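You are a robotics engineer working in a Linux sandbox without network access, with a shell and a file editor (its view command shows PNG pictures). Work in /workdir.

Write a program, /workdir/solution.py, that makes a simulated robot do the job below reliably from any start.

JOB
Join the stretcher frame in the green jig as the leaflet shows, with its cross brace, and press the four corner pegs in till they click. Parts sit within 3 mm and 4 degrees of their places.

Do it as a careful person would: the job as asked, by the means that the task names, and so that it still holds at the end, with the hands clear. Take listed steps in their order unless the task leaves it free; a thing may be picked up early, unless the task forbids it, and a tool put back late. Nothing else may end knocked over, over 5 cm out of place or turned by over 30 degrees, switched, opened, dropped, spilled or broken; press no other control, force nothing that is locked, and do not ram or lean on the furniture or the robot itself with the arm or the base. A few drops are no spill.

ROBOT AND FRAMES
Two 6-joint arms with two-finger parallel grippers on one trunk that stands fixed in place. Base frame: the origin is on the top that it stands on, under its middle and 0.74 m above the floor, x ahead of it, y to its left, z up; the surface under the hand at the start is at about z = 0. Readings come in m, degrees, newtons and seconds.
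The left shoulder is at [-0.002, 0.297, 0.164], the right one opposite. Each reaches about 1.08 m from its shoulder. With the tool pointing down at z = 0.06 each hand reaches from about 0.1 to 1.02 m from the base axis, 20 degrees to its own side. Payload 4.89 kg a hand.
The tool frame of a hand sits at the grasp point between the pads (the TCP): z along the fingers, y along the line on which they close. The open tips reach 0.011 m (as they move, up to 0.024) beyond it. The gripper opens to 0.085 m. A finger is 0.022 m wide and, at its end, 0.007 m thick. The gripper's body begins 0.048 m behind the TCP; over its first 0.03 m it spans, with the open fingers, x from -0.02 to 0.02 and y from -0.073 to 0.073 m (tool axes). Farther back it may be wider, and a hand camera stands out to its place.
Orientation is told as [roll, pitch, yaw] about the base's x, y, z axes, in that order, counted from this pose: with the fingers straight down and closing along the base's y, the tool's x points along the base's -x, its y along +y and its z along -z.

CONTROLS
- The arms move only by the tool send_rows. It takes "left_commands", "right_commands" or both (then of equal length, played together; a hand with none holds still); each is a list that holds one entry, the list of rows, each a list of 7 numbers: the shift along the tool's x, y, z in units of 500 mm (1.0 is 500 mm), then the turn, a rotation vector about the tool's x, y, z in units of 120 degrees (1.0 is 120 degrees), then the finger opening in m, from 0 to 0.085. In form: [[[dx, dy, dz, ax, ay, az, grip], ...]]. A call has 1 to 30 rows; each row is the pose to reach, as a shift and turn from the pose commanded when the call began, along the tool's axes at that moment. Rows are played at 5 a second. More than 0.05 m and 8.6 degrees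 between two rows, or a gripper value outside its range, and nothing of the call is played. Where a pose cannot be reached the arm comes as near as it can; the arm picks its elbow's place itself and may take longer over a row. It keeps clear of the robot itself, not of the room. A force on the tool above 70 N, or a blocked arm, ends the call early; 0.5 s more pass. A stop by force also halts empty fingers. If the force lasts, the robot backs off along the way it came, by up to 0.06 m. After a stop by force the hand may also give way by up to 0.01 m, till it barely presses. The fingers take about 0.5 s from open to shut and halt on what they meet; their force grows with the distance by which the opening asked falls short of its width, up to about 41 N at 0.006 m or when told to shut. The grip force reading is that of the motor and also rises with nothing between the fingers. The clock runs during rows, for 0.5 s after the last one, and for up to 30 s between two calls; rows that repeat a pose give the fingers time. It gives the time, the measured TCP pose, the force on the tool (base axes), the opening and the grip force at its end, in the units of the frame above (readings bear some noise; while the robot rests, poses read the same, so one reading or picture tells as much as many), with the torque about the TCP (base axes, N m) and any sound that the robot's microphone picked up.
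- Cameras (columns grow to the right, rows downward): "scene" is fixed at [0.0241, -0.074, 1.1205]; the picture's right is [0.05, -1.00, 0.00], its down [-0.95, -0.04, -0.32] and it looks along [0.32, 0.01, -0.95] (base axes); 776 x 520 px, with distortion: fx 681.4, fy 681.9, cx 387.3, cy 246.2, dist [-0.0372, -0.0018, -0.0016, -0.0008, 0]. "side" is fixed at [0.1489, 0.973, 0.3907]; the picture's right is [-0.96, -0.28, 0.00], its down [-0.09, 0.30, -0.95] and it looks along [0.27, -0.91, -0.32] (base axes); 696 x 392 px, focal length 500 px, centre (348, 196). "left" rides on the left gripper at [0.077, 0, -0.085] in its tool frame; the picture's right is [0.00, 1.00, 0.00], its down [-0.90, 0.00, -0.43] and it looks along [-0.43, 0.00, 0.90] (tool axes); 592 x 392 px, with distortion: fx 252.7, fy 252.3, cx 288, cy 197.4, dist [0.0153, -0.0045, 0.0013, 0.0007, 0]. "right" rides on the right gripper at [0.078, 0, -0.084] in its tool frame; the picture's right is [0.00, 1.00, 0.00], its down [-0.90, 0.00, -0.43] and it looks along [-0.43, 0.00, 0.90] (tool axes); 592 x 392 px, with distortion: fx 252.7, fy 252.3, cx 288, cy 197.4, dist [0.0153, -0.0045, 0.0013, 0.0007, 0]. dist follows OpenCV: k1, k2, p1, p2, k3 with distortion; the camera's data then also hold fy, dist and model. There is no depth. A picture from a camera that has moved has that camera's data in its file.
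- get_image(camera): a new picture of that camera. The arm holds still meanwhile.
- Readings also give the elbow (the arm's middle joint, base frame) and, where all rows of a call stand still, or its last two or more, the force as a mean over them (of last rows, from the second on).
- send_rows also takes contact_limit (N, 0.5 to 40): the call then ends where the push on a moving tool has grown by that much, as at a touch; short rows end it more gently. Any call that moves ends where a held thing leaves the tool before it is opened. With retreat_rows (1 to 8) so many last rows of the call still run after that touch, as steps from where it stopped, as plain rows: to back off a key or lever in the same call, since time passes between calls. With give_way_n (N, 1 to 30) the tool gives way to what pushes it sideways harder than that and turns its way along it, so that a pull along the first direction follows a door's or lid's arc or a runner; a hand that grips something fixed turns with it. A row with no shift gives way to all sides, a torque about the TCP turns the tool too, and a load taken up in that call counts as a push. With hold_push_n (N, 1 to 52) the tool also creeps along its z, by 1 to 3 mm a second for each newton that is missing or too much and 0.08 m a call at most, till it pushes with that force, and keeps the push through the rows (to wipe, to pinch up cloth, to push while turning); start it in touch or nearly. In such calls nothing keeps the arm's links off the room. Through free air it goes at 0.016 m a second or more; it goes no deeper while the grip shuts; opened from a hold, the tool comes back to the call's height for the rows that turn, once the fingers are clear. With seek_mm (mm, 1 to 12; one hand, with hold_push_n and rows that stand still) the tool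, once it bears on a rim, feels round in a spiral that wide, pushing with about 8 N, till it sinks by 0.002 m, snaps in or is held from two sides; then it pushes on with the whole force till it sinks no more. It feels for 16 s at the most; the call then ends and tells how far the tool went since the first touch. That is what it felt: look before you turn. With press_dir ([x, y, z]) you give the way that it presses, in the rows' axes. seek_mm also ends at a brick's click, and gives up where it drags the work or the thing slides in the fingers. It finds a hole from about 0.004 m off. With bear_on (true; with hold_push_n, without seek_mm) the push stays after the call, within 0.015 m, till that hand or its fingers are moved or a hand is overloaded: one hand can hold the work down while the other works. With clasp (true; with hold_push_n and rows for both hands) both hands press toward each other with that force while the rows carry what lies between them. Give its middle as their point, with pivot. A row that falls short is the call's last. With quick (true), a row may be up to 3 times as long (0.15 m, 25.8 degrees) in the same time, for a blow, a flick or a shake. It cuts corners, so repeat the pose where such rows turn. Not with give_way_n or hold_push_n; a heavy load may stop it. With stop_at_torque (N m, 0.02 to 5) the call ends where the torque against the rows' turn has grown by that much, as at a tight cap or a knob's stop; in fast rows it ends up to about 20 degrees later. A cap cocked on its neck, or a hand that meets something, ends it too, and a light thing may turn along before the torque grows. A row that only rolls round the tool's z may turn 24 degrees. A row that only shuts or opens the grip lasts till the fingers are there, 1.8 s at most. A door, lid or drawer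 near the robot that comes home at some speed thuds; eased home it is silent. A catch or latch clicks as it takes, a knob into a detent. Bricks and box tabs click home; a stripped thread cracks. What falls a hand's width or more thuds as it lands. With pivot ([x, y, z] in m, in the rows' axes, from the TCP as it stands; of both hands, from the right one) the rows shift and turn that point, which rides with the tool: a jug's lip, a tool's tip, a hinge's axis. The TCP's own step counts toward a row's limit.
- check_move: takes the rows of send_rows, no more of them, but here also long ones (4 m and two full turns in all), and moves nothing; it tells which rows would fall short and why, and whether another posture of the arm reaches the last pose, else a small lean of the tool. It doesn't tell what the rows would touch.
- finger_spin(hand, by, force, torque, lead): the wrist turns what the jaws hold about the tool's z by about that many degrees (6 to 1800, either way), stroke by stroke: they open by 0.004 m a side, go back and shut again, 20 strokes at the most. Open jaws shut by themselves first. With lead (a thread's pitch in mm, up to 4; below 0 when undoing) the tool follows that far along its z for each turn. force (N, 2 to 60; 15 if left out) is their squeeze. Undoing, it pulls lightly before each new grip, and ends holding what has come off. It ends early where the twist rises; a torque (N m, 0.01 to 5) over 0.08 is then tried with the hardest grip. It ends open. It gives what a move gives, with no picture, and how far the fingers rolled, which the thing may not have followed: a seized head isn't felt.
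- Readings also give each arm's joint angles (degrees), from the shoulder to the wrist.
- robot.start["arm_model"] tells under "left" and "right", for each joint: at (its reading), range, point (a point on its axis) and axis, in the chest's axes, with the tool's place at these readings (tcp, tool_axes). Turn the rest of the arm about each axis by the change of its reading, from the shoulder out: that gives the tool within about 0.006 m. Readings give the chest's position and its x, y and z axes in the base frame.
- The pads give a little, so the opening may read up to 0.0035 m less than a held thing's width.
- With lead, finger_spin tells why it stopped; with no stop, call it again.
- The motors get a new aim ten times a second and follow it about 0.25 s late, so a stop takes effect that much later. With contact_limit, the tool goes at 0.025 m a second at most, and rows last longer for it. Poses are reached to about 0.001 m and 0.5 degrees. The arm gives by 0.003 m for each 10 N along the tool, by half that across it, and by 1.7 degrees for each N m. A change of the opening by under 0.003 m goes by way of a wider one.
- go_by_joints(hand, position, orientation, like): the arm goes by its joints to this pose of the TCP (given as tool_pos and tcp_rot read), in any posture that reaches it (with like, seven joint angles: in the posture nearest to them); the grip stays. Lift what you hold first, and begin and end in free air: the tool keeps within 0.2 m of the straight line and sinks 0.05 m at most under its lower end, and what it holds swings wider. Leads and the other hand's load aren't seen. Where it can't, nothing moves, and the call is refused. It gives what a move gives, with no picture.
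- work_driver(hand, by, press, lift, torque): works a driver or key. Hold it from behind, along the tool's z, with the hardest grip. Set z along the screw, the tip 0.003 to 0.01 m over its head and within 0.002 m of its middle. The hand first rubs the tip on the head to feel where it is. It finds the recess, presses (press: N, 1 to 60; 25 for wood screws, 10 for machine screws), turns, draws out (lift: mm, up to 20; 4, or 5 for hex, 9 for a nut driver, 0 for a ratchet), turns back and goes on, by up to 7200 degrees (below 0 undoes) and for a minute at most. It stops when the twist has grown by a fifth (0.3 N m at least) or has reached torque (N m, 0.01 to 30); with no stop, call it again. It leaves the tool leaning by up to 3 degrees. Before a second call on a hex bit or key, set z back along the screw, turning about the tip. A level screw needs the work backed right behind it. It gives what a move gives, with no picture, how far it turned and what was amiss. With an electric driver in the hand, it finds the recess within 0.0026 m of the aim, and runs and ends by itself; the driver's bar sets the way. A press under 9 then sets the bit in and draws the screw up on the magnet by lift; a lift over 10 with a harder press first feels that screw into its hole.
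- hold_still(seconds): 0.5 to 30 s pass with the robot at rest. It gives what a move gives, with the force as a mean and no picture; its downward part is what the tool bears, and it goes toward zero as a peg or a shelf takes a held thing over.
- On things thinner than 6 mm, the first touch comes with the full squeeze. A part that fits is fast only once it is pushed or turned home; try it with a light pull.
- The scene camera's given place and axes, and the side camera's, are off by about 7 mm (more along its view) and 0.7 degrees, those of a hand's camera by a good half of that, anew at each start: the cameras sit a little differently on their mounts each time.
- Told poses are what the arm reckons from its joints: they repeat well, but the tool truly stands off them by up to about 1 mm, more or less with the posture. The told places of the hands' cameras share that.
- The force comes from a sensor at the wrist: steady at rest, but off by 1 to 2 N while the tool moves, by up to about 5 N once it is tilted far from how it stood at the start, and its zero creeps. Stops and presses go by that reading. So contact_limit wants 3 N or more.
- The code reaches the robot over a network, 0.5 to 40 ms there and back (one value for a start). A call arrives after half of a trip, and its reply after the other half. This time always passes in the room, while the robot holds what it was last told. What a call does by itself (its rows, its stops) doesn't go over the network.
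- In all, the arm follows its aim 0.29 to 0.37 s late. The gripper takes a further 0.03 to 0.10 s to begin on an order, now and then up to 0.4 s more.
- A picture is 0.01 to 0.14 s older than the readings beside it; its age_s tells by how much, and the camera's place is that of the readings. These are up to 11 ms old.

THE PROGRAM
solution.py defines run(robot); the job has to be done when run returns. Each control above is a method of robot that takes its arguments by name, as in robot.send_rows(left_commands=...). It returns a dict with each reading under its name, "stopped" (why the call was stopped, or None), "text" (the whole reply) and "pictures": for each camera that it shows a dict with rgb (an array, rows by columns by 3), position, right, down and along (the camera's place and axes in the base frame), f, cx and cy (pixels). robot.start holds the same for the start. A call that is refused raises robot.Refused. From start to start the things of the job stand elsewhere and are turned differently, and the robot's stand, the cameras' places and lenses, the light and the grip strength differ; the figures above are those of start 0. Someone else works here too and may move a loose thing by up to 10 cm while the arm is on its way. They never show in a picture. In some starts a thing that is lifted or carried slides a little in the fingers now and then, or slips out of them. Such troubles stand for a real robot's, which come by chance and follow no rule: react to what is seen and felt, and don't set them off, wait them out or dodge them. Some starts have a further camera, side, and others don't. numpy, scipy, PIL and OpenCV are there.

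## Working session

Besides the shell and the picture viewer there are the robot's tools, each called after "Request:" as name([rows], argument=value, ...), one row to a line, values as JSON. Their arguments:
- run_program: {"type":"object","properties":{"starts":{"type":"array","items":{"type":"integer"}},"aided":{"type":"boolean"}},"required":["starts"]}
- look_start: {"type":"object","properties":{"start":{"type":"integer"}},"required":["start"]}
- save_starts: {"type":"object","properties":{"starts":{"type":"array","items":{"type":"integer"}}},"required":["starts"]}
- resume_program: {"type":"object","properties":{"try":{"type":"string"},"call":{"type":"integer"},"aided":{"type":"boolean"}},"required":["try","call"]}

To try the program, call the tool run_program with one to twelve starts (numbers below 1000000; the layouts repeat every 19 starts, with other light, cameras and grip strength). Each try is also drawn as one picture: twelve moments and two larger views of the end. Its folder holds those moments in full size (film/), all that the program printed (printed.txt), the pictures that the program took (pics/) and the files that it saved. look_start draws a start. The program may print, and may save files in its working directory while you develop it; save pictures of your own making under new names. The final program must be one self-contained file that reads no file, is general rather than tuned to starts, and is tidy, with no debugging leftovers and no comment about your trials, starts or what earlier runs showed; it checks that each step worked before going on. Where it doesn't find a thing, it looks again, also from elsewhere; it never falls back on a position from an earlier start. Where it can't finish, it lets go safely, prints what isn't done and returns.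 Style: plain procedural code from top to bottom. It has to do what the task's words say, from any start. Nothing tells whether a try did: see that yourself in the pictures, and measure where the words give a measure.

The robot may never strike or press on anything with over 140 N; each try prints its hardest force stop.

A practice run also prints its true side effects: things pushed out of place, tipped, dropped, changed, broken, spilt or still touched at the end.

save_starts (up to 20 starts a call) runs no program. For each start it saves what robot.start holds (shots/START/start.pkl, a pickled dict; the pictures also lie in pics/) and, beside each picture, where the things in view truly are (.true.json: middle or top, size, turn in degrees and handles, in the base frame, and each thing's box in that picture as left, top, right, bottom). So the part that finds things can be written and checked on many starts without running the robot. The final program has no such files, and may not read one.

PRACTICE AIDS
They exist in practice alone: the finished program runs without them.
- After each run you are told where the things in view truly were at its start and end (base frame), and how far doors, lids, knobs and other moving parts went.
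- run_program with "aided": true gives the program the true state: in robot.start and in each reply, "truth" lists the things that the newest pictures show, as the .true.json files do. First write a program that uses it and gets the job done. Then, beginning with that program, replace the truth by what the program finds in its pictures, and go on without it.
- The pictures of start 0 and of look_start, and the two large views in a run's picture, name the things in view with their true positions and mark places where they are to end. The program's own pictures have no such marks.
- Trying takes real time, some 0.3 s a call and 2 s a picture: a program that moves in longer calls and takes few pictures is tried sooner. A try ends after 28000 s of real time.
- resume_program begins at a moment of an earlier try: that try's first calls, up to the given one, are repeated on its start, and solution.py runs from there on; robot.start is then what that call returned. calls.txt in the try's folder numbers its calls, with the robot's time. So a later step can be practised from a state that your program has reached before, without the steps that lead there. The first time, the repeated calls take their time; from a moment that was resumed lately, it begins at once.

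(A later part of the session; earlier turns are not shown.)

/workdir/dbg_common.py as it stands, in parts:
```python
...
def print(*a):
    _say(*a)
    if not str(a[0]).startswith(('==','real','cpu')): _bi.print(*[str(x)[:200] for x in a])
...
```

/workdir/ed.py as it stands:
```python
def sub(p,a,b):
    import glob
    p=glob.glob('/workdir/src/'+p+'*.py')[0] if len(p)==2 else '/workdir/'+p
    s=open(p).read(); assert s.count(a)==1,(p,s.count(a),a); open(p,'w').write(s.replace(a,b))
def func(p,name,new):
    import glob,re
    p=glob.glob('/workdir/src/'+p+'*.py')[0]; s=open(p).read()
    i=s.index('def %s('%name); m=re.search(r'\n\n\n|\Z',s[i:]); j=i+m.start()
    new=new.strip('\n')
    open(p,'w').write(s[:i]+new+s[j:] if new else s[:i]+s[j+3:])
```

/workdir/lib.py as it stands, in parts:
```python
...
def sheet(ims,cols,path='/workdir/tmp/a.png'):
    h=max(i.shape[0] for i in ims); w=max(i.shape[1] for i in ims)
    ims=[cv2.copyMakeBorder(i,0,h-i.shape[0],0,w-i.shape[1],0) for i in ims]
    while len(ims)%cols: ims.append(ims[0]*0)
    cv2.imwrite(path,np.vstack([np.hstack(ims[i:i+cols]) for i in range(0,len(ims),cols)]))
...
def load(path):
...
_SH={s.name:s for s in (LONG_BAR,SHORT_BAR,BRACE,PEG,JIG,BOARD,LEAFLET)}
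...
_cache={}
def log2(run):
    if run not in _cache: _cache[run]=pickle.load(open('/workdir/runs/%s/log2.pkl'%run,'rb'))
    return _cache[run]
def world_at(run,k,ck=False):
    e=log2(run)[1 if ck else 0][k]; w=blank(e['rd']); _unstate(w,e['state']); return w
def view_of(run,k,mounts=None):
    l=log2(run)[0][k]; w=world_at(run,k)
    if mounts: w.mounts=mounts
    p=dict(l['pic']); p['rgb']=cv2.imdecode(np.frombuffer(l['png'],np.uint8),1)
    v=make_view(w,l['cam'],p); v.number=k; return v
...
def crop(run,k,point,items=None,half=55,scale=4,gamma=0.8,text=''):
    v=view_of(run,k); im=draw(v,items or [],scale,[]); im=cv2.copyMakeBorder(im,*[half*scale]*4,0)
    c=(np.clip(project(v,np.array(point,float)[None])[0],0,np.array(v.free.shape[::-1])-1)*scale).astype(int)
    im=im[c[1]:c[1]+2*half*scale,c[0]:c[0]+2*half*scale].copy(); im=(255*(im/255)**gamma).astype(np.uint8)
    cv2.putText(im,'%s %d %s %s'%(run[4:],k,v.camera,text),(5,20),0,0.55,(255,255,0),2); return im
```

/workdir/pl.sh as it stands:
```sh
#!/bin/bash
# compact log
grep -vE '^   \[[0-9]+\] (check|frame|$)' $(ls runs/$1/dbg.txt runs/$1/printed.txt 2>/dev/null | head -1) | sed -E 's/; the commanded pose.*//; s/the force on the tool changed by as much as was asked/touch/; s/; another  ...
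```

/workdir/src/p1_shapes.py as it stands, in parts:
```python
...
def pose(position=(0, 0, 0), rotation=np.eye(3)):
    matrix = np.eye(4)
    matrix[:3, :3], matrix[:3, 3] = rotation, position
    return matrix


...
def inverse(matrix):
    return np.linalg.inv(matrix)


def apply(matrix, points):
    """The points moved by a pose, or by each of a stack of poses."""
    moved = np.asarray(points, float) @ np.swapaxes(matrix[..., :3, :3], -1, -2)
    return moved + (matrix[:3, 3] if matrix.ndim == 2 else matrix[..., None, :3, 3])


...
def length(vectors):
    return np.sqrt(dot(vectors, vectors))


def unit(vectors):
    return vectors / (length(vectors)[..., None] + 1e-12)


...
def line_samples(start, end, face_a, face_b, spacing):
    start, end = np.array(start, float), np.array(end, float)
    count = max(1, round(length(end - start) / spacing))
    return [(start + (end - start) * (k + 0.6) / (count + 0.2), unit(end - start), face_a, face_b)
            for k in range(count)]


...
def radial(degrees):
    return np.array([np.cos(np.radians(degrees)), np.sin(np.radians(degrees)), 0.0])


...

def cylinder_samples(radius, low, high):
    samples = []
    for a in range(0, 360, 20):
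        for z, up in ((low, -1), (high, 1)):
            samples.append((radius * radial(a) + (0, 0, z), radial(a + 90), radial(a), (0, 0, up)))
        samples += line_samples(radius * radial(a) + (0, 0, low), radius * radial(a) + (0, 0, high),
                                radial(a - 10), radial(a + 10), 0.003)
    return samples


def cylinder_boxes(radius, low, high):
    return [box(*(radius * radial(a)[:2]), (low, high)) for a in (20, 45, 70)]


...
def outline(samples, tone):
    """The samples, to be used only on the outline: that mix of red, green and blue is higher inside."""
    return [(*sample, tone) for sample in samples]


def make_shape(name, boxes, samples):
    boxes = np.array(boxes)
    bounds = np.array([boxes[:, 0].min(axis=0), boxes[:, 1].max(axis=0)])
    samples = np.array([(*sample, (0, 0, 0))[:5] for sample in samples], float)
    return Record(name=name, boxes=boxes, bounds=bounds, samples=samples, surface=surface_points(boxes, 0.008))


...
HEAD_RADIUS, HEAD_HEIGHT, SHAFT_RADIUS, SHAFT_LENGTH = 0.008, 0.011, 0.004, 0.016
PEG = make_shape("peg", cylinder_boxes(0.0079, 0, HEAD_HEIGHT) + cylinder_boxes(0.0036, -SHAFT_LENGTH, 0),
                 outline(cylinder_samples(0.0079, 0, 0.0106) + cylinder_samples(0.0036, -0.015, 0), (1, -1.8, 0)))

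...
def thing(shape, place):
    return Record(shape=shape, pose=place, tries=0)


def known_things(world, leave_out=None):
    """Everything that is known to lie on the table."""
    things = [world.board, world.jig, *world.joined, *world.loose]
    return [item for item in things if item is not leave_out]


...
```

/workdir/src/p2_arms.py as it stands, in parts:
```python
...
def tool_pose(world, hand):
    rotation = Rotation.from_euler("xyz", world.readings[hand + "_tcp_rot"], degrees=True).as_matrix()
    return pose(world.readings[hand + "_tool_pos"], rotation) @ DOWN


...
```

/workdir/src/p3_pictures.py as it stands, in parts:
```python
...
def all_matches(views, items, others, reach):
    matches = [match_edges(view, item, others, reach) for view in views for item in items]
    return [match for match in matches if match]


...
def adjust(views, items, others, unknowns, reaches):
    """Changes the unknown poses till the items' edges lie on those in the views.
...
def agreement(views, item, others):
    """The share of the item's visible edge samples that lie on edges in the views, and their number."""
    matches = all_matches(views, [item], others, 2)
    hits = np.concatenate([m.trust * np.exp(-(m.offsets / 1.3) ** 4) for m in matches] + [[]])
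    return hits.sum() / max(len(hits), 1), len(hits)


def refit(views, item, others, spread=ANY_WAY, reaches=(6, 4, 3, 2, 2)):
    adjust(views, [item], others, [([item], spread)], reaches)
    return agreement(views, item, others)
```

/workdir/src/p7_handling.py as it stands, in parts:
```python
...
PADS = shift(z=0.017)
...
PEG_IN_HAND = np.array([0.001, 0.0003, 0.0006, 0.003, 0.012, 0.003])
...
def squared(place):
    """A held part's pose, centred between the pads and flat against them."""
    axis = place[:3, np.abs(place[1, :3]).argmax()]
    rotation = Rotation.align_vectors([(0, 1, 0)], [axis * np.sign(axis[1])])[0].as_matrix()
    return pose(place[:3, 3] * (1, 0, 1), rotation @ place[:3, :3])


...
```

View /workdir/tmp/a.png

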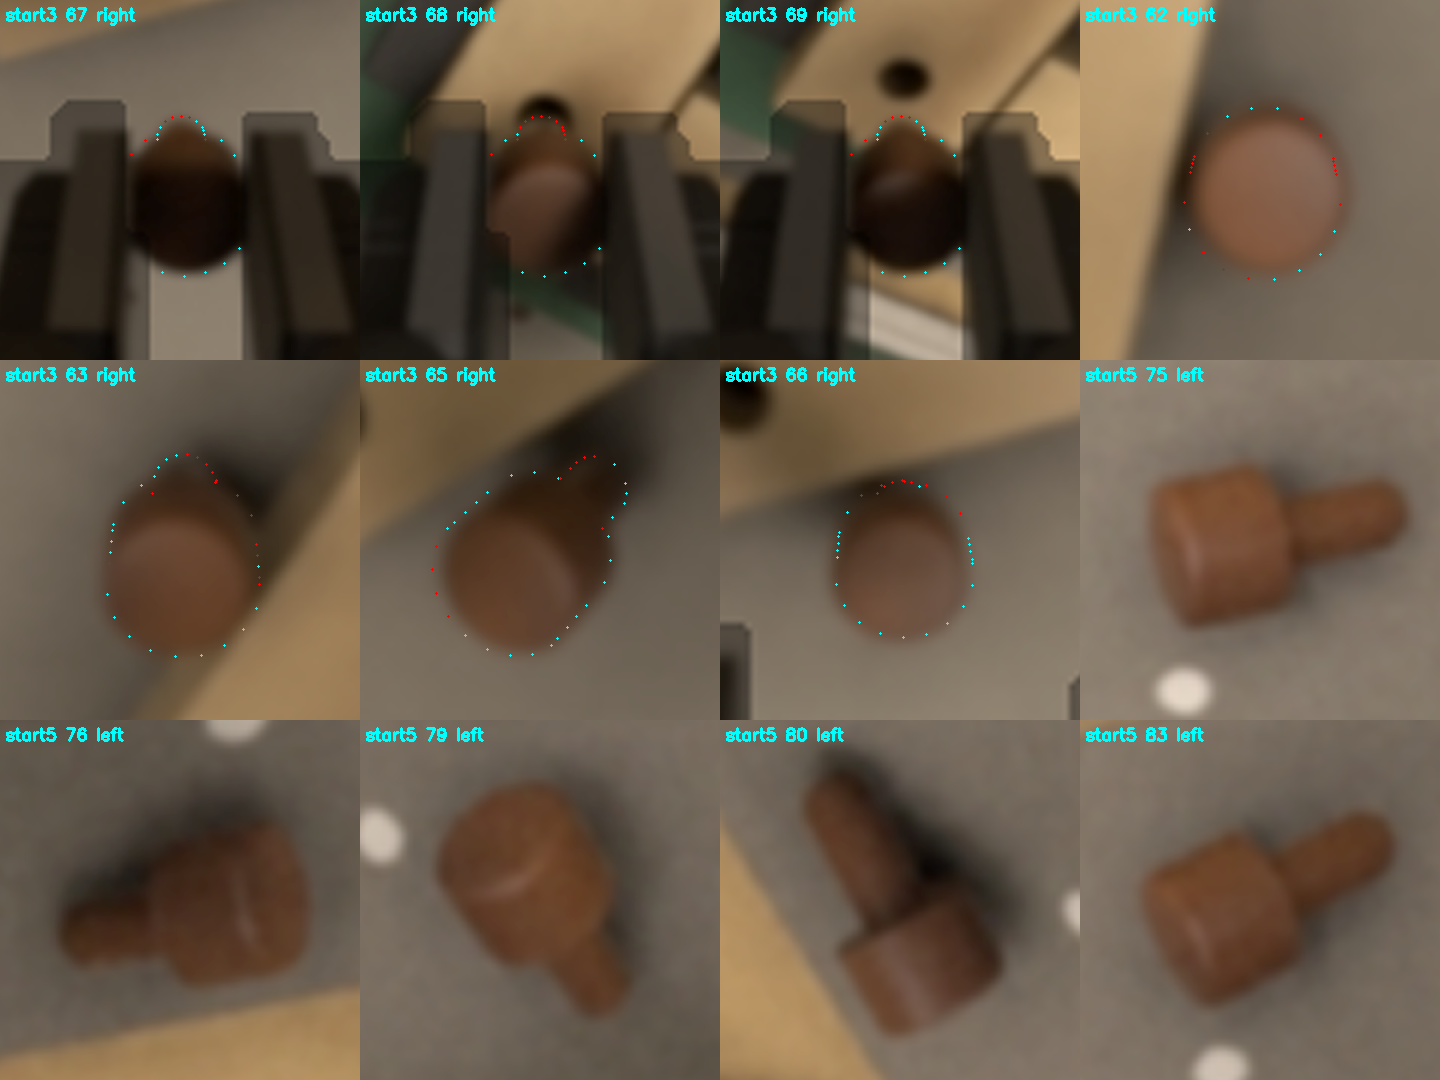

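```bash
cd /workdir && cat > tmp/pegfit.py <<'E'
from lib import *
import lib
def turned_samples(profile):
    samples=[]; profile=np.array(profile,float)
    runs=unit(np.diff(profile,axis=0))
    def at(r,z,a): return r*radial(a)+(0,0,z)
    for a,k in product(range(0,360,20),range(len(runs))):
        (dr,dz),(r,z)=runs[k],profile[k]
        if k and runs[k-1,0]*dz>runs[k-1,1]*dr:
            samples.append((at(r,z,a),radial(a+90),at(runs[k-1,1],-runs[k-1,0],a),at(dz,-dr,a)))
        if dz:
            samples+=line_samples(at(r,z,a),at(*profile[k+1],a),at(dz,-dr,a-10),at(dz,-dr,a+10),0.003)
    return samples
def model(R=7.9,H=10.6,c=0.0,r=3.6,L=15.5,tip=3.6,tone=(1,-1.8,0)):
    prof=[(0,-L),(r-tip*0.6,-L+tip*0.02),(r-tip*.15,-L+tip*.42),(r,-L+tip),(r,0),(R,0)]+([(R,H-c),(R-c,H)] if c else [(R,H)])+[(0,H)]
    prof[1]=(prof[1][0],-L)
    S=outline(turned_samples(np.array(prof)/1000),tone)
    PEG.samples=np.array(S,float); PEG.boxes=np.array(cylinder_boxes(R/1000,0,(H-c)/1000)+cylinder_boxes(r/1000,(-L+tip)/1000,0))
if __name__=='__main__':
    r='015_start5'; V=[view_of(r,k) for k in range(75,97)]
    p=[x for x in world_at(r,87).loose if x.shape is PEG and x.pose[0,3]>.48][0]; P0=p.pose
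    def score(**k):
        if k.get('old') is None: model(**k)
        E=[];S=[]
        for i in range(0,len(V),2):
            vs=V[i:i+2]; q=thing(PEG,P0); s,n=refit(vs,q,[],reaches=(4,3,2,2))
            ms=all_matches(vs,[q],[],2); e=np.concatenate([m.offsets for m in ms]); E.append(np.sqrt(np.mean(np.minimum(e**2,1.5)))); S.append(s)
        return np.mean(E),np.mean(S),np.degrees(np.arcsin(q.pose[2,2])),n
    print('old',score(old=1))
    best=dict(R=7.9,H=10.6,c=0.0,r=3.6,L=15.5,tip=3.6); b=score(**best); print(b)
    for it in range(2):
      for k,st in (('R',.15),('H',.3),('c',.5),('r',.15),('L',.4),('tip',.6)):
        for sg in (1,-1):
            while True:
                t=dict(best); t[k]=round(t[k]+sg*st,2)
                if t[k]<0 or t['tip']*.6>t['r']: break
                s=score(**t)
                if s[0]<b[0]: best,b=t,s
                else: break
        print(best,np.round(b,3))
E
time python tmp/pegfit.py
```

```text
old (np.float64(0.4829079715730874), np.float64(0.9244864440351477), np.float64(16.785695609502085), 65)
(np.float64(0.4733313630464134), np.float64(0.9227446365595431), np.float64(14.26247362444005), 85)
{'R': 7.75, 'H': 10.6, 'c': 0.0, 'r': 3.6, 'L': 15.5, 'tip': 3.6} [ 0.471  0.923 14.263 86.   ]
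{'R': 7.75, 'H': 11.2, 'c': 0.0, 'r': 3.6, 'L': 15.5, 'tip': 3.6} [ 0.43   0.94  15.273 85.   ]
{'R': 7.75, 'H': 11.2, 'c': 0.0, 'r': 3.6, 'L': 15.5, 'tip': 3.6} [ 0.43   0.94  15.273 85.   ]
{'R': 7.75, 'H': 11.2, 'c': 0.0, 'r': 3.75, 'L': 15.5, 'tip': 3.6} [ 0.426  0.941 15.9   85.   ]
{'R': 7.75, 'H': 11.2, 'c': 0.0, 'r': 3.75, 'L': 15.5, 'tip': 3.6} [ 0.426  0.941 15.9   85.   ]
{'R': 7.75, 'H': 11.2, 'c': 0.0, 'r': 3.75, 'L': 15.5, 'tip': 3.0} [ 0.426  0.941 16.724 83.   ]
{'R': 7.75, 'H': 11.2, 'c': 0.0, 'r': 3.75, 'L': 15.5, 'tip': 3.0} [ 0.426  0.941 16.724 83.   ]
{'R': 7.75, 'H': 10.9, 'c': 0.0, 'r': 3.75, 'L': 15.5, 'tip': 3.0} [ 0.416  0.943 16.216 85.   ]
{'R': 7.75, 'H': 10.9, 'c': 0.0, 'r': 3.75, 'L': 15.5, 'tip': 3.0} [ 0.416  0.943 16.216 85.   ]
{'R': 7.75, 'H': 10.9, 'c': 0.0, 'r': 3.75, 'L': 15.5, 'tip': 3.0} [ 0.416  0.943 16.216 85.   ]
{'R': 7.75, 'H': 10.9, 'c': 0.0, 'r': 3.75, 'L': 15.9, 'tip': 3.0} [ 0.413  0.943 17.209 83.   ]
{'R': 7.75, 'H': 10.9, 'c': 0.0, 'r': 3.75, 'L': 15.9, 'tip': 3.6} [ 0.405  0.946 16.387 84.   ]
real	0m5.092s
user	0m5.789s
sys	0m0.293s
```

```bash
cd /workdir && cat > tmp/pegtone.py <<'E'
from lib import *
import lib,re,glob,os
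from pegfit import model
runs=[os.path.basename(d) for d in sorted(glob.glob('/workdir/runs/015_start*'))]
if not os.path.exists('tmp/pegset.pkl'):
    loose=[];held=[]
    for r in runs:
        L=log2(r)[0]
        for k in range(2,len(L)-1):
            s,n=L[k]['state'],L[k+1]['state']
            h=s['held'].get(L[k]['cam'])
            if h and h['shape']=='peg': held.append((r,k,view_of(r,k),h['pose']))
            h=n['held'].get(L[k]['cam'])
            if h and h['shape']=='peg' and not any(s['held'].values()):
                w=world_at(r,k); p=min((x for x in w.loose if x.shape is PEG),key=lambda x:length(x.pose[:2,3]-tool_pose(w,L[k]['cam'])[:2,3]))
                loose.append((r,k,[view_of(r,k-2),view_of(r,k-1)],p.pose,[(x.shape.name,x.pose) for x in known_things(w,p) if x.shape is not PEG]))
        lib._cache.clear()
    pickle.dump((loose,held),open('tmp/pegset.pkl','wb'))
loose,held=pickle.load(open('tmp/pegset.pkl','rb'))
def test(name):
    S=[];E=[]
    for r,k,vs,P,oth in loose:
        q=thing(PEG,P); oth=[thing(lib._SH[n],p) for n,p in oth]; s,n=refit(vs,q,oth,reaches=(4,3,2,2)); S.append(s)
        E.append(np.degrees(np.arcsin(min(abs(q.pose[2,2]),np.sqrt(1-q.pose[2,2]**2)))))
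    H=[];D=[];last=None
    for r,k,v,P in held:
        q,pads=thing(PEG,v.pose@squared(P)),Record(pose=v.pose@PADS)
        adjust([v],[q],[],[([pads,q],PEG_IN_HAND)],(6,4,3,2,2)); H.append(agreement([v],q,[])[0])
        tip=apply(inverse(v.pose)@q.pose,(0,0,-0.014))
        if last and last[0]==r and last[1]==k-1: D.append(length((tip-last[2])[:2])*1000)
        last=r,k,tip
    f=lambda a:np.percentile(a,(0,10,50,90,100)).round(2)
    print(name,'loose',f(S),'tilt',f(E)[2:],'held',f(H),'rep',f(D)[2:])
if __name__=='__main__':
    print(len(loose),len(held)); test('old')
    for t in (1.8,1.6,1.45,2.1):
        model(7.8,10.9,0,3.75,15.9,3.6,(1,-t,0)); test('new %s'%t)
    for t in ((1,-1,-1),(1,0,-2),(1,0,-2.6),(1.3,-1.3,-1.3),(1.5,-2.4,0)):
        model(7.8,10.9,0,3.75,15.9,3.6,t); test('new %s'%(t,))
E
time python tmp/pegtone.py
```

```text
44 96
old loose [0.73 0.79 0.89 0.97 1.  ] tilt [ 2.63  5.06 14.39] held [0.44 0.58 0.77 0.91 0.99] rep [0.22 0.39 0.79]
new 1.8 loose [0.76 0.81 0.91 0.98 0.99] tilt [ 1.06  2.   14.43] held [0.45 0.58 0.86 0.97 1.  ] rep [0.48 0.78 1.3 ]
new 1.6 loose [0.76 0.82 0.93 0.97 0.99] tilt [ 0.97  1.95 12.61] held [0.47 0.59 0.86 0.97 1.  ] rep [0.51 0.78 1.32]
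new 1.45 loose [0.75 0.84 0.94 0.98 0.99] tilt [ 1.06  1.97 12.16] held [0.49 0.61 0.87 0.97 1.  ] rep [0.55 0.92 1.27]
new 2.1 loose [0.74 0.78 0.91 0.97 0.99] tilt [ 1.05  2.38 14.58] held [0.45 0.58 0.85 0.97 1.  ] rep [0.45 0.78 1.22]
new (1, -1, -1) loose [0.76 0.82 0.91 0.97 0.98] tilt [ 1.    2.21 15.86] held [0.46 0.6  0.87 0.97 1.  ] rep [0.59 0.96 1.42]
new (1, 0, -2) loose [0.74 0.79 0.92 0.97 0.98] tilt [ 1.08  2.31 14.12] held [0.44 0.62 0.87 0.96 1.  ] rep [0.62 1.04 1.34]
new (1, 0, -2.6) loose [0.73 0.83 0.91 0.97 0.98] tilt [ 0.97  2.56 15.22] held [0.45 0.61 0.87 0.97 1.  ] rep [0.55 1.02 1.42]
new (1.3, -1.3, -1.3) loose [0.76 0.82 0.92 0.98 0.98] tilt [ 1.04  2.15 15.96] held [0.46 0.62 0.87 0.97 1.  ] rep [0.59 1.01 1.43]
new (1.5, -2.4, 0) loose [0.77 0.83 0.93 0.97 0.99] tilt [ 0.97  1.97 13.3 ] held [0.48 0.6  0.86 0.97 1.  ] rep [0.53 0.83 1.35]
real	0m20.663s
user	0m24.220s
sys	0m3.577s
```

```bash
cd /workdir && cat > tmp/pegtone2.py <<'E'
from pegtone import *
def chain():
    out=[];last=None
    for r,k,v,P in held:
        if last and last[0]==r and last[1]==k-1 and last[3]==v.camera: P=last[2]; first=0
        else: first=1
        q,pads=thing(PEG,v.pose@squared(P)),Record(pose=v.pose@PADS)
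        adjust([v],[q],[],[([pads,q],PEG_IN_HAND)],(6,4,3,2,2)); s,n=agreement([v],q,[])
        Q=inverse(v.pose)@q.pose; last=r,k,Q,v.camera
        out.append((first,s,n,*(apply(Q,(0,0,-0.014))-apply(P,(0,0,-0.014)))*1000,*apply(Q,(0,0,-0.014))*1000))
    return np.array(out)
a=chain(); model(7.8,10.9,0,3.75,15.9,3.6,(1,-1.6,0)); b=chain()
for n,x in (('old',a),('new',b)):
    for f in (1,0): m=x[x[:,0]==f]; print(n,f,'share',m[:,1].mean().round(2),'n',m[:,2].mean().round(),'step mean',m[:,3:6].mean(0).round(2),'sd',m[:,3:6].std(0).round(2))
d=b[:,6:]-a[:,6:]; print('diff',d.mean(0),d.std(0))
ims=[]
for i in np.argsort(b[:,1])[:12]:
    r,k,v,P=held[i]; q,pads=thing(PEG,v.pose@squared(P)),Record(pose=v.pose@PADS); adjust([v],[q],[],[([pads,q],PEG_IN_HAND)],(6,4,3,2,2))
    ims.append(crop(r,k,q.pose[:3,3],[q],half=36,scale=5,text='%.2f'%b[i,1]))
sheet(ims,4)
E
time python tmp/pegtone2.py
```

```text
old 1 share 0.82 n 20.0 step mean [-0.27  0.02  0.24] sd [0.25 0.35 0.13]
old 0 share 0.7 n 20.0 step mean [-0.06  0.02  0.21] sd [0.19 0.17 0.1 ]
new 1 share 0.9 n 23.0 step mean [0.04 0.   0.22] sd [0.32 0.33 0.16]
new 0 share 0.72 n 23.0 step mean [-0.3   0.02  0.23] sd [0.24 0.23 0.1 ]
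diff [ 0.1934 -0.0204 -0.0103] [0.2754 0.0998 0.1085]
real	0m3.095s
user	0m3.366s
sys	0m0.640s
```

View /workdir/tmp/a.png

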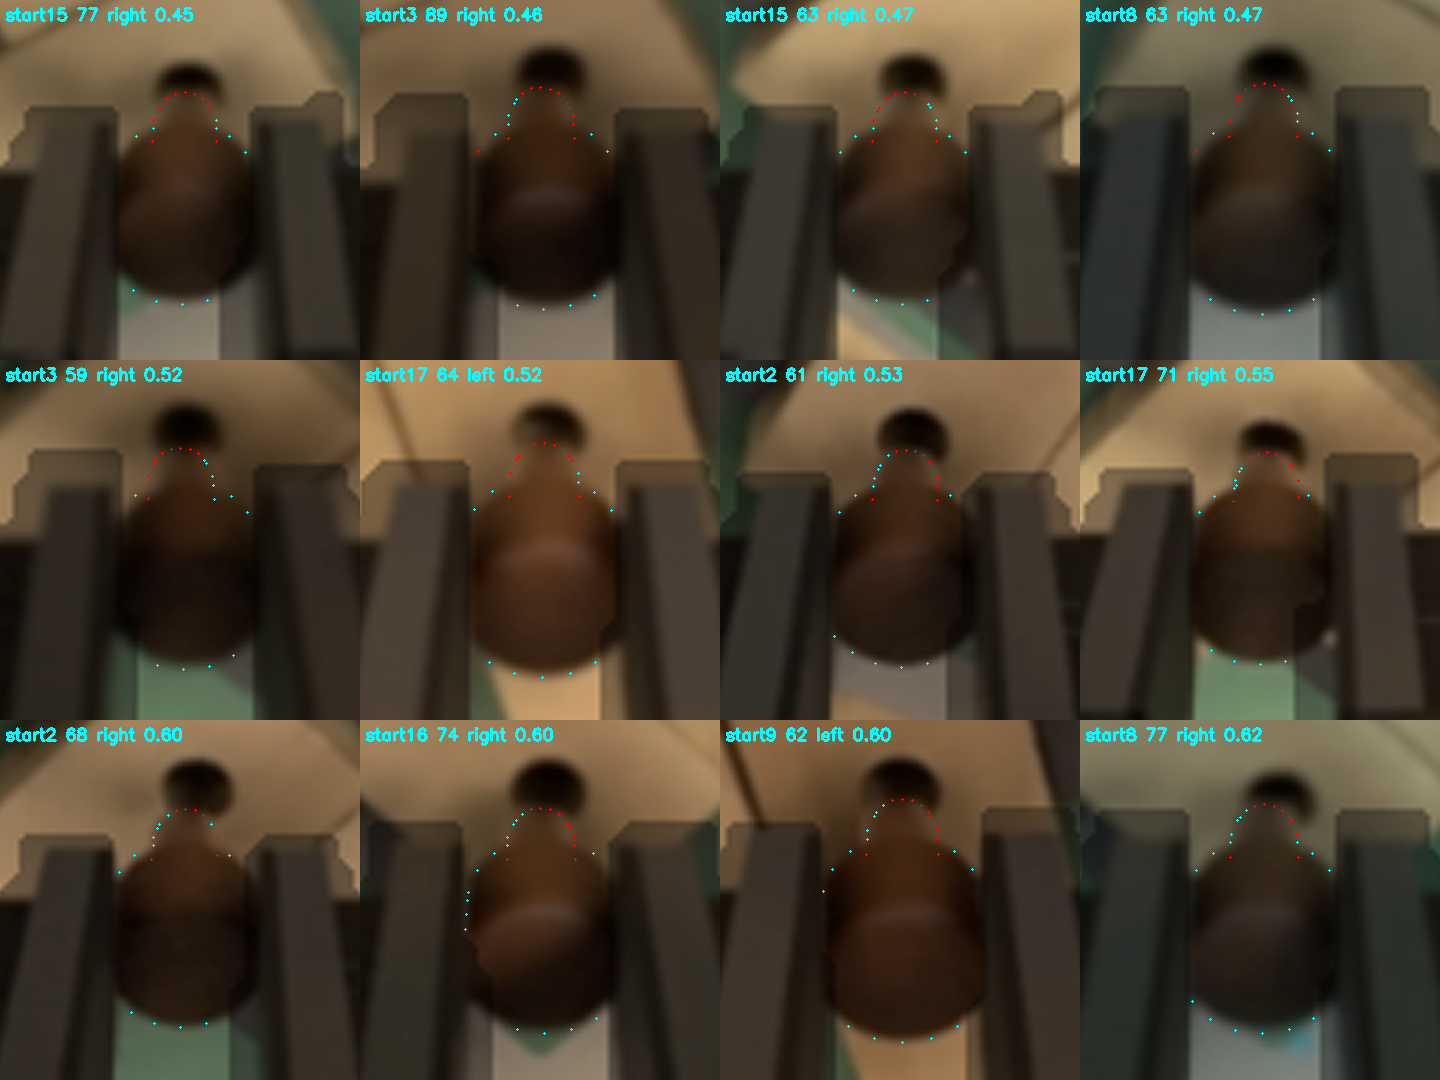

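```bash
cd /workdir && cp -r src src_bak15 && cat > tmp/e1.py <<'E'
import sys; sys.path.insert(0,'/workdir')
from ed import *
func('p1','cylinder_samples','''
def turned_samples(profile):
    """The convex edges of a (radius, z) profile, running upward, that is spun round z."""
    runs, samples = unit(np.diff(profile, axis=0)), []
    for angle, k in product(range(0, 360, 20), range(len(runs))):
        start, end = (radius * radial(angle) + (0, 0, z) for radius, z in profile[k:k + 2])
        below, face, left, right = (up * radial(angle + aside) - (0, 0, out) for (out, up), aside in
                                    ((runs[k - 1], 0), (runs[k], 0), (runs[k], -10), (runs[k], 10)))
        if k and (end - start) @ below < 0:
            samples.append((start, radial(angle + 90), below, face))
        if end[2] > start[2]:
            samples += line_samples(start, end, left, right, 0.003)
    return samples
''')
sub('p1','''PEG = make_shape("peg", cylinder_boxes(0.0079, 0, HEAD_HEIGHT) + cylinder_boxes(0.0036, -SHAFT_LENGTH, 0),
                 outline(cylinder_samples(0.0079, 0, 0.0106) + cylinder_samples(0.0036, -0.015, 0), (1, -1.8, 0)))''',
'''PEG_PROFILE = np.array([(0, -15.9), (1.6, -15.9), (3.2, -14.4), (3.75, -12.3), (3.75, 0), (7.75, 0), (7.75, 10.9), (0, 10.9)]) / 1000
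PEG = make_shape("peg", cylinder_boxes(0.0077, 0, 0.0109) + cylinder_boxes(0.0037, -0.0135, 0) + cylinder_boxes(0.0016, -0.0159, 0),
                 outline(turned_samples(PEG_PROFILE), (1, -1.6, 0)))
PEG_SLOPE = 17.5''')
E
python tmp/e1.py; cat > tmp/pegtone3.py <<'E'
from pegtone import *
import lib
def chain():
    out=[];last=None
    for r,k,v,P in held:
        if last and last[0]==r and last[1]==k-1 and last[3]==v.camera: P=last[2]; first=0
        else: first=1
        q,pads=thing(PEG,v.pose@squared(P)),Record(pose=v.pose@PADS)
        adjust([v],[q],[],[([pads,q],PEG_IN_HAND)],(6,4,3,2,2)); s,n=agreement([v],q,[])
        Q=inverse(v.pose)@q.pose; last=r,k,Q,v.camera
        out.append((first,s,n,*(apply(Q,(0,0,-0.014))-apply(P,(0,0,-0.014)))*1000,*apply(Q,(0,0,-0.014))*1000))
    x=np.array(out)
    for f in (1,0): m=x[x[:,0]==f]; print(f,'share',m[:,1].mean().round(2),'n',m[:,2].mean().round(),'step mean',m[:,3:6].mean(0).round(2),'sd',m[:,3:6].std(0).round(2))
print(len(PEG.samples),len(PEG.surface),PEG.bounds)
test('now'); chain()
for R,H in ((7.6,10.9),(7.75,10.5),(7.6,10.5),(7.5,10.7)):
    p=PEG_PROFILE.copy(); p[5:7,0]=R/1000; p[6:,1]=H/1000
    PEG.samples=np.array(outline(turned_samples(p),(1,-1.6,0)),float); PEG.boxes[:3]=cylinder_boxes(R/1000,0,H/1000); test((R,H)); chain()
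E
python tmp/pegtone3.py
```

```text
270 134 [[-0.0072 -0.0072 -0.0159]
 [ 0.0072  0.0072  0.0109]]
now loose [0.75 0.82 0.92 0.97 0.99] tilt [ 0.94  1.93 13.36] held [0.49 0.6  0.88 0.96 1.  ] rep [0.49 0.77 1.27]
1 share 0.9 n 23.0 step mean [0.05 0.01 0.2 ] sd [0.31 0.33 0.15]
0 share 0.71 n 23.0 step mean [-0.27  0.03  0.21] sd [0.25 0.22 0.1 ]
(7.6, 10.9) loose [0.74 0.82 0.9  0.96 0.99] tilt [ 0.77  2.13 17.72] held [0.5  0.61 0.88 0.96 1.  ] rep [0.48 0.72 1.08]
1 share 0.9 n 24.0 step mean [0.1  0.02 0.11] sd [0.31 0.34 0.15]
0 share 0.72 n 24.0 step mean [-0.19  0.03  0.13] sd [0.18 0.18 0.09]
(7.75, 10.5) loose [0.74 0.82 0.92 0.97 0.98] tilt [ 0.87  1.89 15.79] held [0.51 0.64 0.88 0.97 1.  ] rep [0.59 0.89 1.19]
1 share 0.9 n 23.0 step mean [0.1  0.02 0.02] sd [0.29 0.33 0.16]
0 share 0.73 n 23.0 step mean [-0.24  0.03  0.12] sd [0.22 0.19 0.11]
(7.6, 10.5) loose [0.72 0.81 0.9  0.96 0.99] tilt [ 0.89  2.08 17.95] held [0.51 0.65 0.88 0.97 0.99] rep [0.6  0.95 1.41]
1 share 0.9 n 24.0 step mean [ 0.16  0.02 -0.09] sd [0.3  0.35 0.15]
0 share 0.73 n 24.0 step mean [-0.19  0.03  0.02] sd [0.22 0.18 0.1 ]
(7.5, 10.7) loose [0.71 0.79 0.87 0.96 0.99] tilt [ 0.83  2.18 18.85] held [0.51 0.65 0.88 0.94 0.99] rep [0.56 0.93 1.41]
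1 share 0.9 n 24.0 step mean [ 0.18  0.02 -0.06] sd [0.31 0.35 0.14]
0 share 0.73 n 24.0 step mean [-0.17  0.03  0.02] sd [0.22 0.16 0.09]
```

```bash
cd /workdir && for s in 5 15; do grep -E -B1 -A1 'DISAGREES' runs/015_start$s/printed.txt | sed -E 's/ +/ /g; s/\.0\b//g' | cut -c1-420 | head -24; done; ./pl.sh 015_start5 150 | sed -n '62,95p' | grep -v DISAGREES
```

```text
 [574] pick peg [ 0.1399 -0.3109 0.0074] [-1. -0. -0.] fit 0.97 left cost 4.9 0.022
 [574] ROBOT DISAGREES right 26 0 [[63, -7, 134, 95, 114, 2], [75, -7, 94, 65, 106, -2], [87, -6, 54, 35, 97, -6]] [ -8. -12. 104. 92. 90. 0.] row 18: the arm would meet the robot's body; short by 0.017 m and 1 degrees; another posture of the arm reaches the last pose)
 [574] ROBOT DISAGREES right 26 0 [[63, -7, 134, 95, 114, 2], [67, -5, 92, 65, 110, -3], [79, -2, 53, 39, 102, -4]] [ -8. -12. 104. 92. 90. 0.] row 21: the arm would meet the robot's body; short by 0.014 m and 1 degrees; another posture of the arm reaches the last pose)
 [586] ROBOT DISAGREES left 27 1 [[-8, -12, 104, 92, 90, 0], [22, 4, 99, 107, 91, 4], [52, 20, 93, 122, 92, 8]] [98. 2. 22. 24. 90. 0.] row 27: the arm would meet the robot's body; short by 0.056 m and 0 degrees; no clear posture reaches the last pose from here; it does with the tool turned by [-7, 13, -3] degrees about the ba
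 [586] ROBOT DISAGREES left 27 1 [[-8, -12, 104, 92, 90, 0], [21, 2, 99, 105, 91, 4], [50, 18, 93, 120, 92, 8]] [98. 2. 22. 24. 90. 0.] row 27: the arm would meet the robot's body; short by 0.056 m and 0 degrees; no clear posture reaches the last pose from here; it does with the tool turned by [-7, 13, -3] degrees about the ba
 [586] ROBOT DISAGREES left 27 1 [[-8, -12, 104, 92, 90, 0], [20, 4, 98, 105, 89, 5], [50, 19, 93, 120, 91, 9]] [98. 2. 22. 24. 90. 0.] row 27: the arm would meet the robot's body; short by 0.056 m and 0 degrees; no clear posture reaches the last pose from here; it does with the tool turned by [-7, 13, -3] degrees about the ba
Setback: there is no clear way for the left arm.
--
== checkpoint 22 t 586 cpu 52 pics 63 joined 6 loose 3 {}
 [602] ROBOT DISAGREES right 26 0 [[98, 2, 22, 24, 90, 0], [64, 9, 46, 45, 92, -44], [29, 16, 73, 68, 92, -87]] [ -8. -12. 104. 92. 90. -0.] row 4: the arm would meet the robot's body; short by 0.039 m and 2 degrees; another posture of the arm reaches the last pose)
 [610] pick peg [ 0.5119 -0.31 0.03 ] [ 0. -0. 1.] fit 0.85 right cost 0 0.03
== checkpoint 27 t 731.7 cpu 59 pics 80 joined 8 loose 1 {}
 [737] ROBOT DISAGREES right 26 0 [[13, 3, 122, 88, 102, -52], [44, 1, 85, 64, 99, -32], [75, 1, 49, 41, 94, -13]] [ -8. -12. 104. 92. 90. 0.] row 23: the arm would meet the robot's body; short by 0.036 m and 2 degrees; another posture of the arm reaches the last pose)
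 [754] pick peg [ 0.2316 -0.3502 0.016 ] [ 0. -0. 1.] fit 0.89 left cost 1.5 0.03
 [460] correction mm [-0.2 0.1 0.2] deg [-0.1 0.2 0.6]
 [470] lowered [ 0.8 0. -0.3] [0.0, -0.7, 1.2] [0.05, 0.05, -0.01] stopped in row 10 None
== ck 17 t 472.7 cpu 40 pics 52 joined 5 loose 4 {}
== ck 18 t 484.4 cpu 40 pics 54 joined 5 loose 4 {}
 [495] pick peg [ 0.198 -0.1487 0.016 ] [ 0. -0. 1.] fit 0.81 left cost 0.4 0.03
 [513] hover 0.80 34 mm [-0. 0.6 -0. ] deg [-0. -0. -0.]
== ck 19 t 524.2 cpu 46 pics 57 joined 5 loose 3 {'left': 'peg'}
 [524] held 57 [0.95 0.47 0.52 0.56] 24 mm [ 0.3 -0.1 0.5] deg [ 0.4 -0.3 -0.3]
 [524] place left [ 0.111 -0.0855 0.018 ] cost 0.0 0.03 [[ 47. -9. 141. 132. 90. 1.]]
 [529] held 58 [0.94 0.57 0.62 0.62] 20 mm [-0.2 0. 0.3] deg [-0. -0.3 0. ]
 [529] correction mm [0.7 0.5 0.9] deg [-0. 0.4 -0.1]
 [538] lowered [0.2 0.1 4.2] [-0.1, -0.2, -1.2] [0.04, 0.06, -0.01] stopped in row 8 ( None
 [549] lowered [0.4 0.4 8.2] [0.6, 0.0, 0.8] [-0.05, 0.09, 0.01] stopped in row 9 ( snap
== ck 20 t 550.8 cpu 47 pics 59 joined 6 loose 3 {}
== ck 21 t 562.3 cpu 48 pics 61 joined 6 loose 3 {}
 [574] pick peg [ 0.1399 -0.3109 0.0074] [-1. -0. -0.] fit 0.97 left cost 4.9 0.022
Setback: there is no clear way for the left arm.
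== ck 22 t 586.0 cpu 52 pics 63 joined 6 loose 3 {}
 [610] pick peg [ 0.5119 -0.31 0.03 ] [ 0. -0. 1.] fit 0.85 right cost 0.0 0.03
 [620] hover 0.83 34 mm [-0.1 0.2 -0. ] deg [-0. -0. -0.]
 [629] grip gap 0.0 0.016
Setback: the fingers did not get the peg.
== ck 23 t 630.2 cpu 56 pics 66 joined 6 loose 3 {}
 [659] forgot peg [ 0.5118 -0.3098 0.03 ] 0.01 36
 [659] pick peg [ 0.2294 -0.4027 0.016 ] [-0. -0. 1.] fit 0.91 left cost 2.3 0.03
 [666] hover 0.86 34 mm [ 0. 0.1 -0. ] deg [-0. -0. 0.]
== ck 24 t 677.1 cpu 60 pics 69 joined 6 loose 1 {'left': 'peg'}
 [677] held 69 [1.02 0.77 0.68 0.5 ] 28 mm [-0.1 0.3 0.2] deg [-0.3 -0.2 0.2]
```

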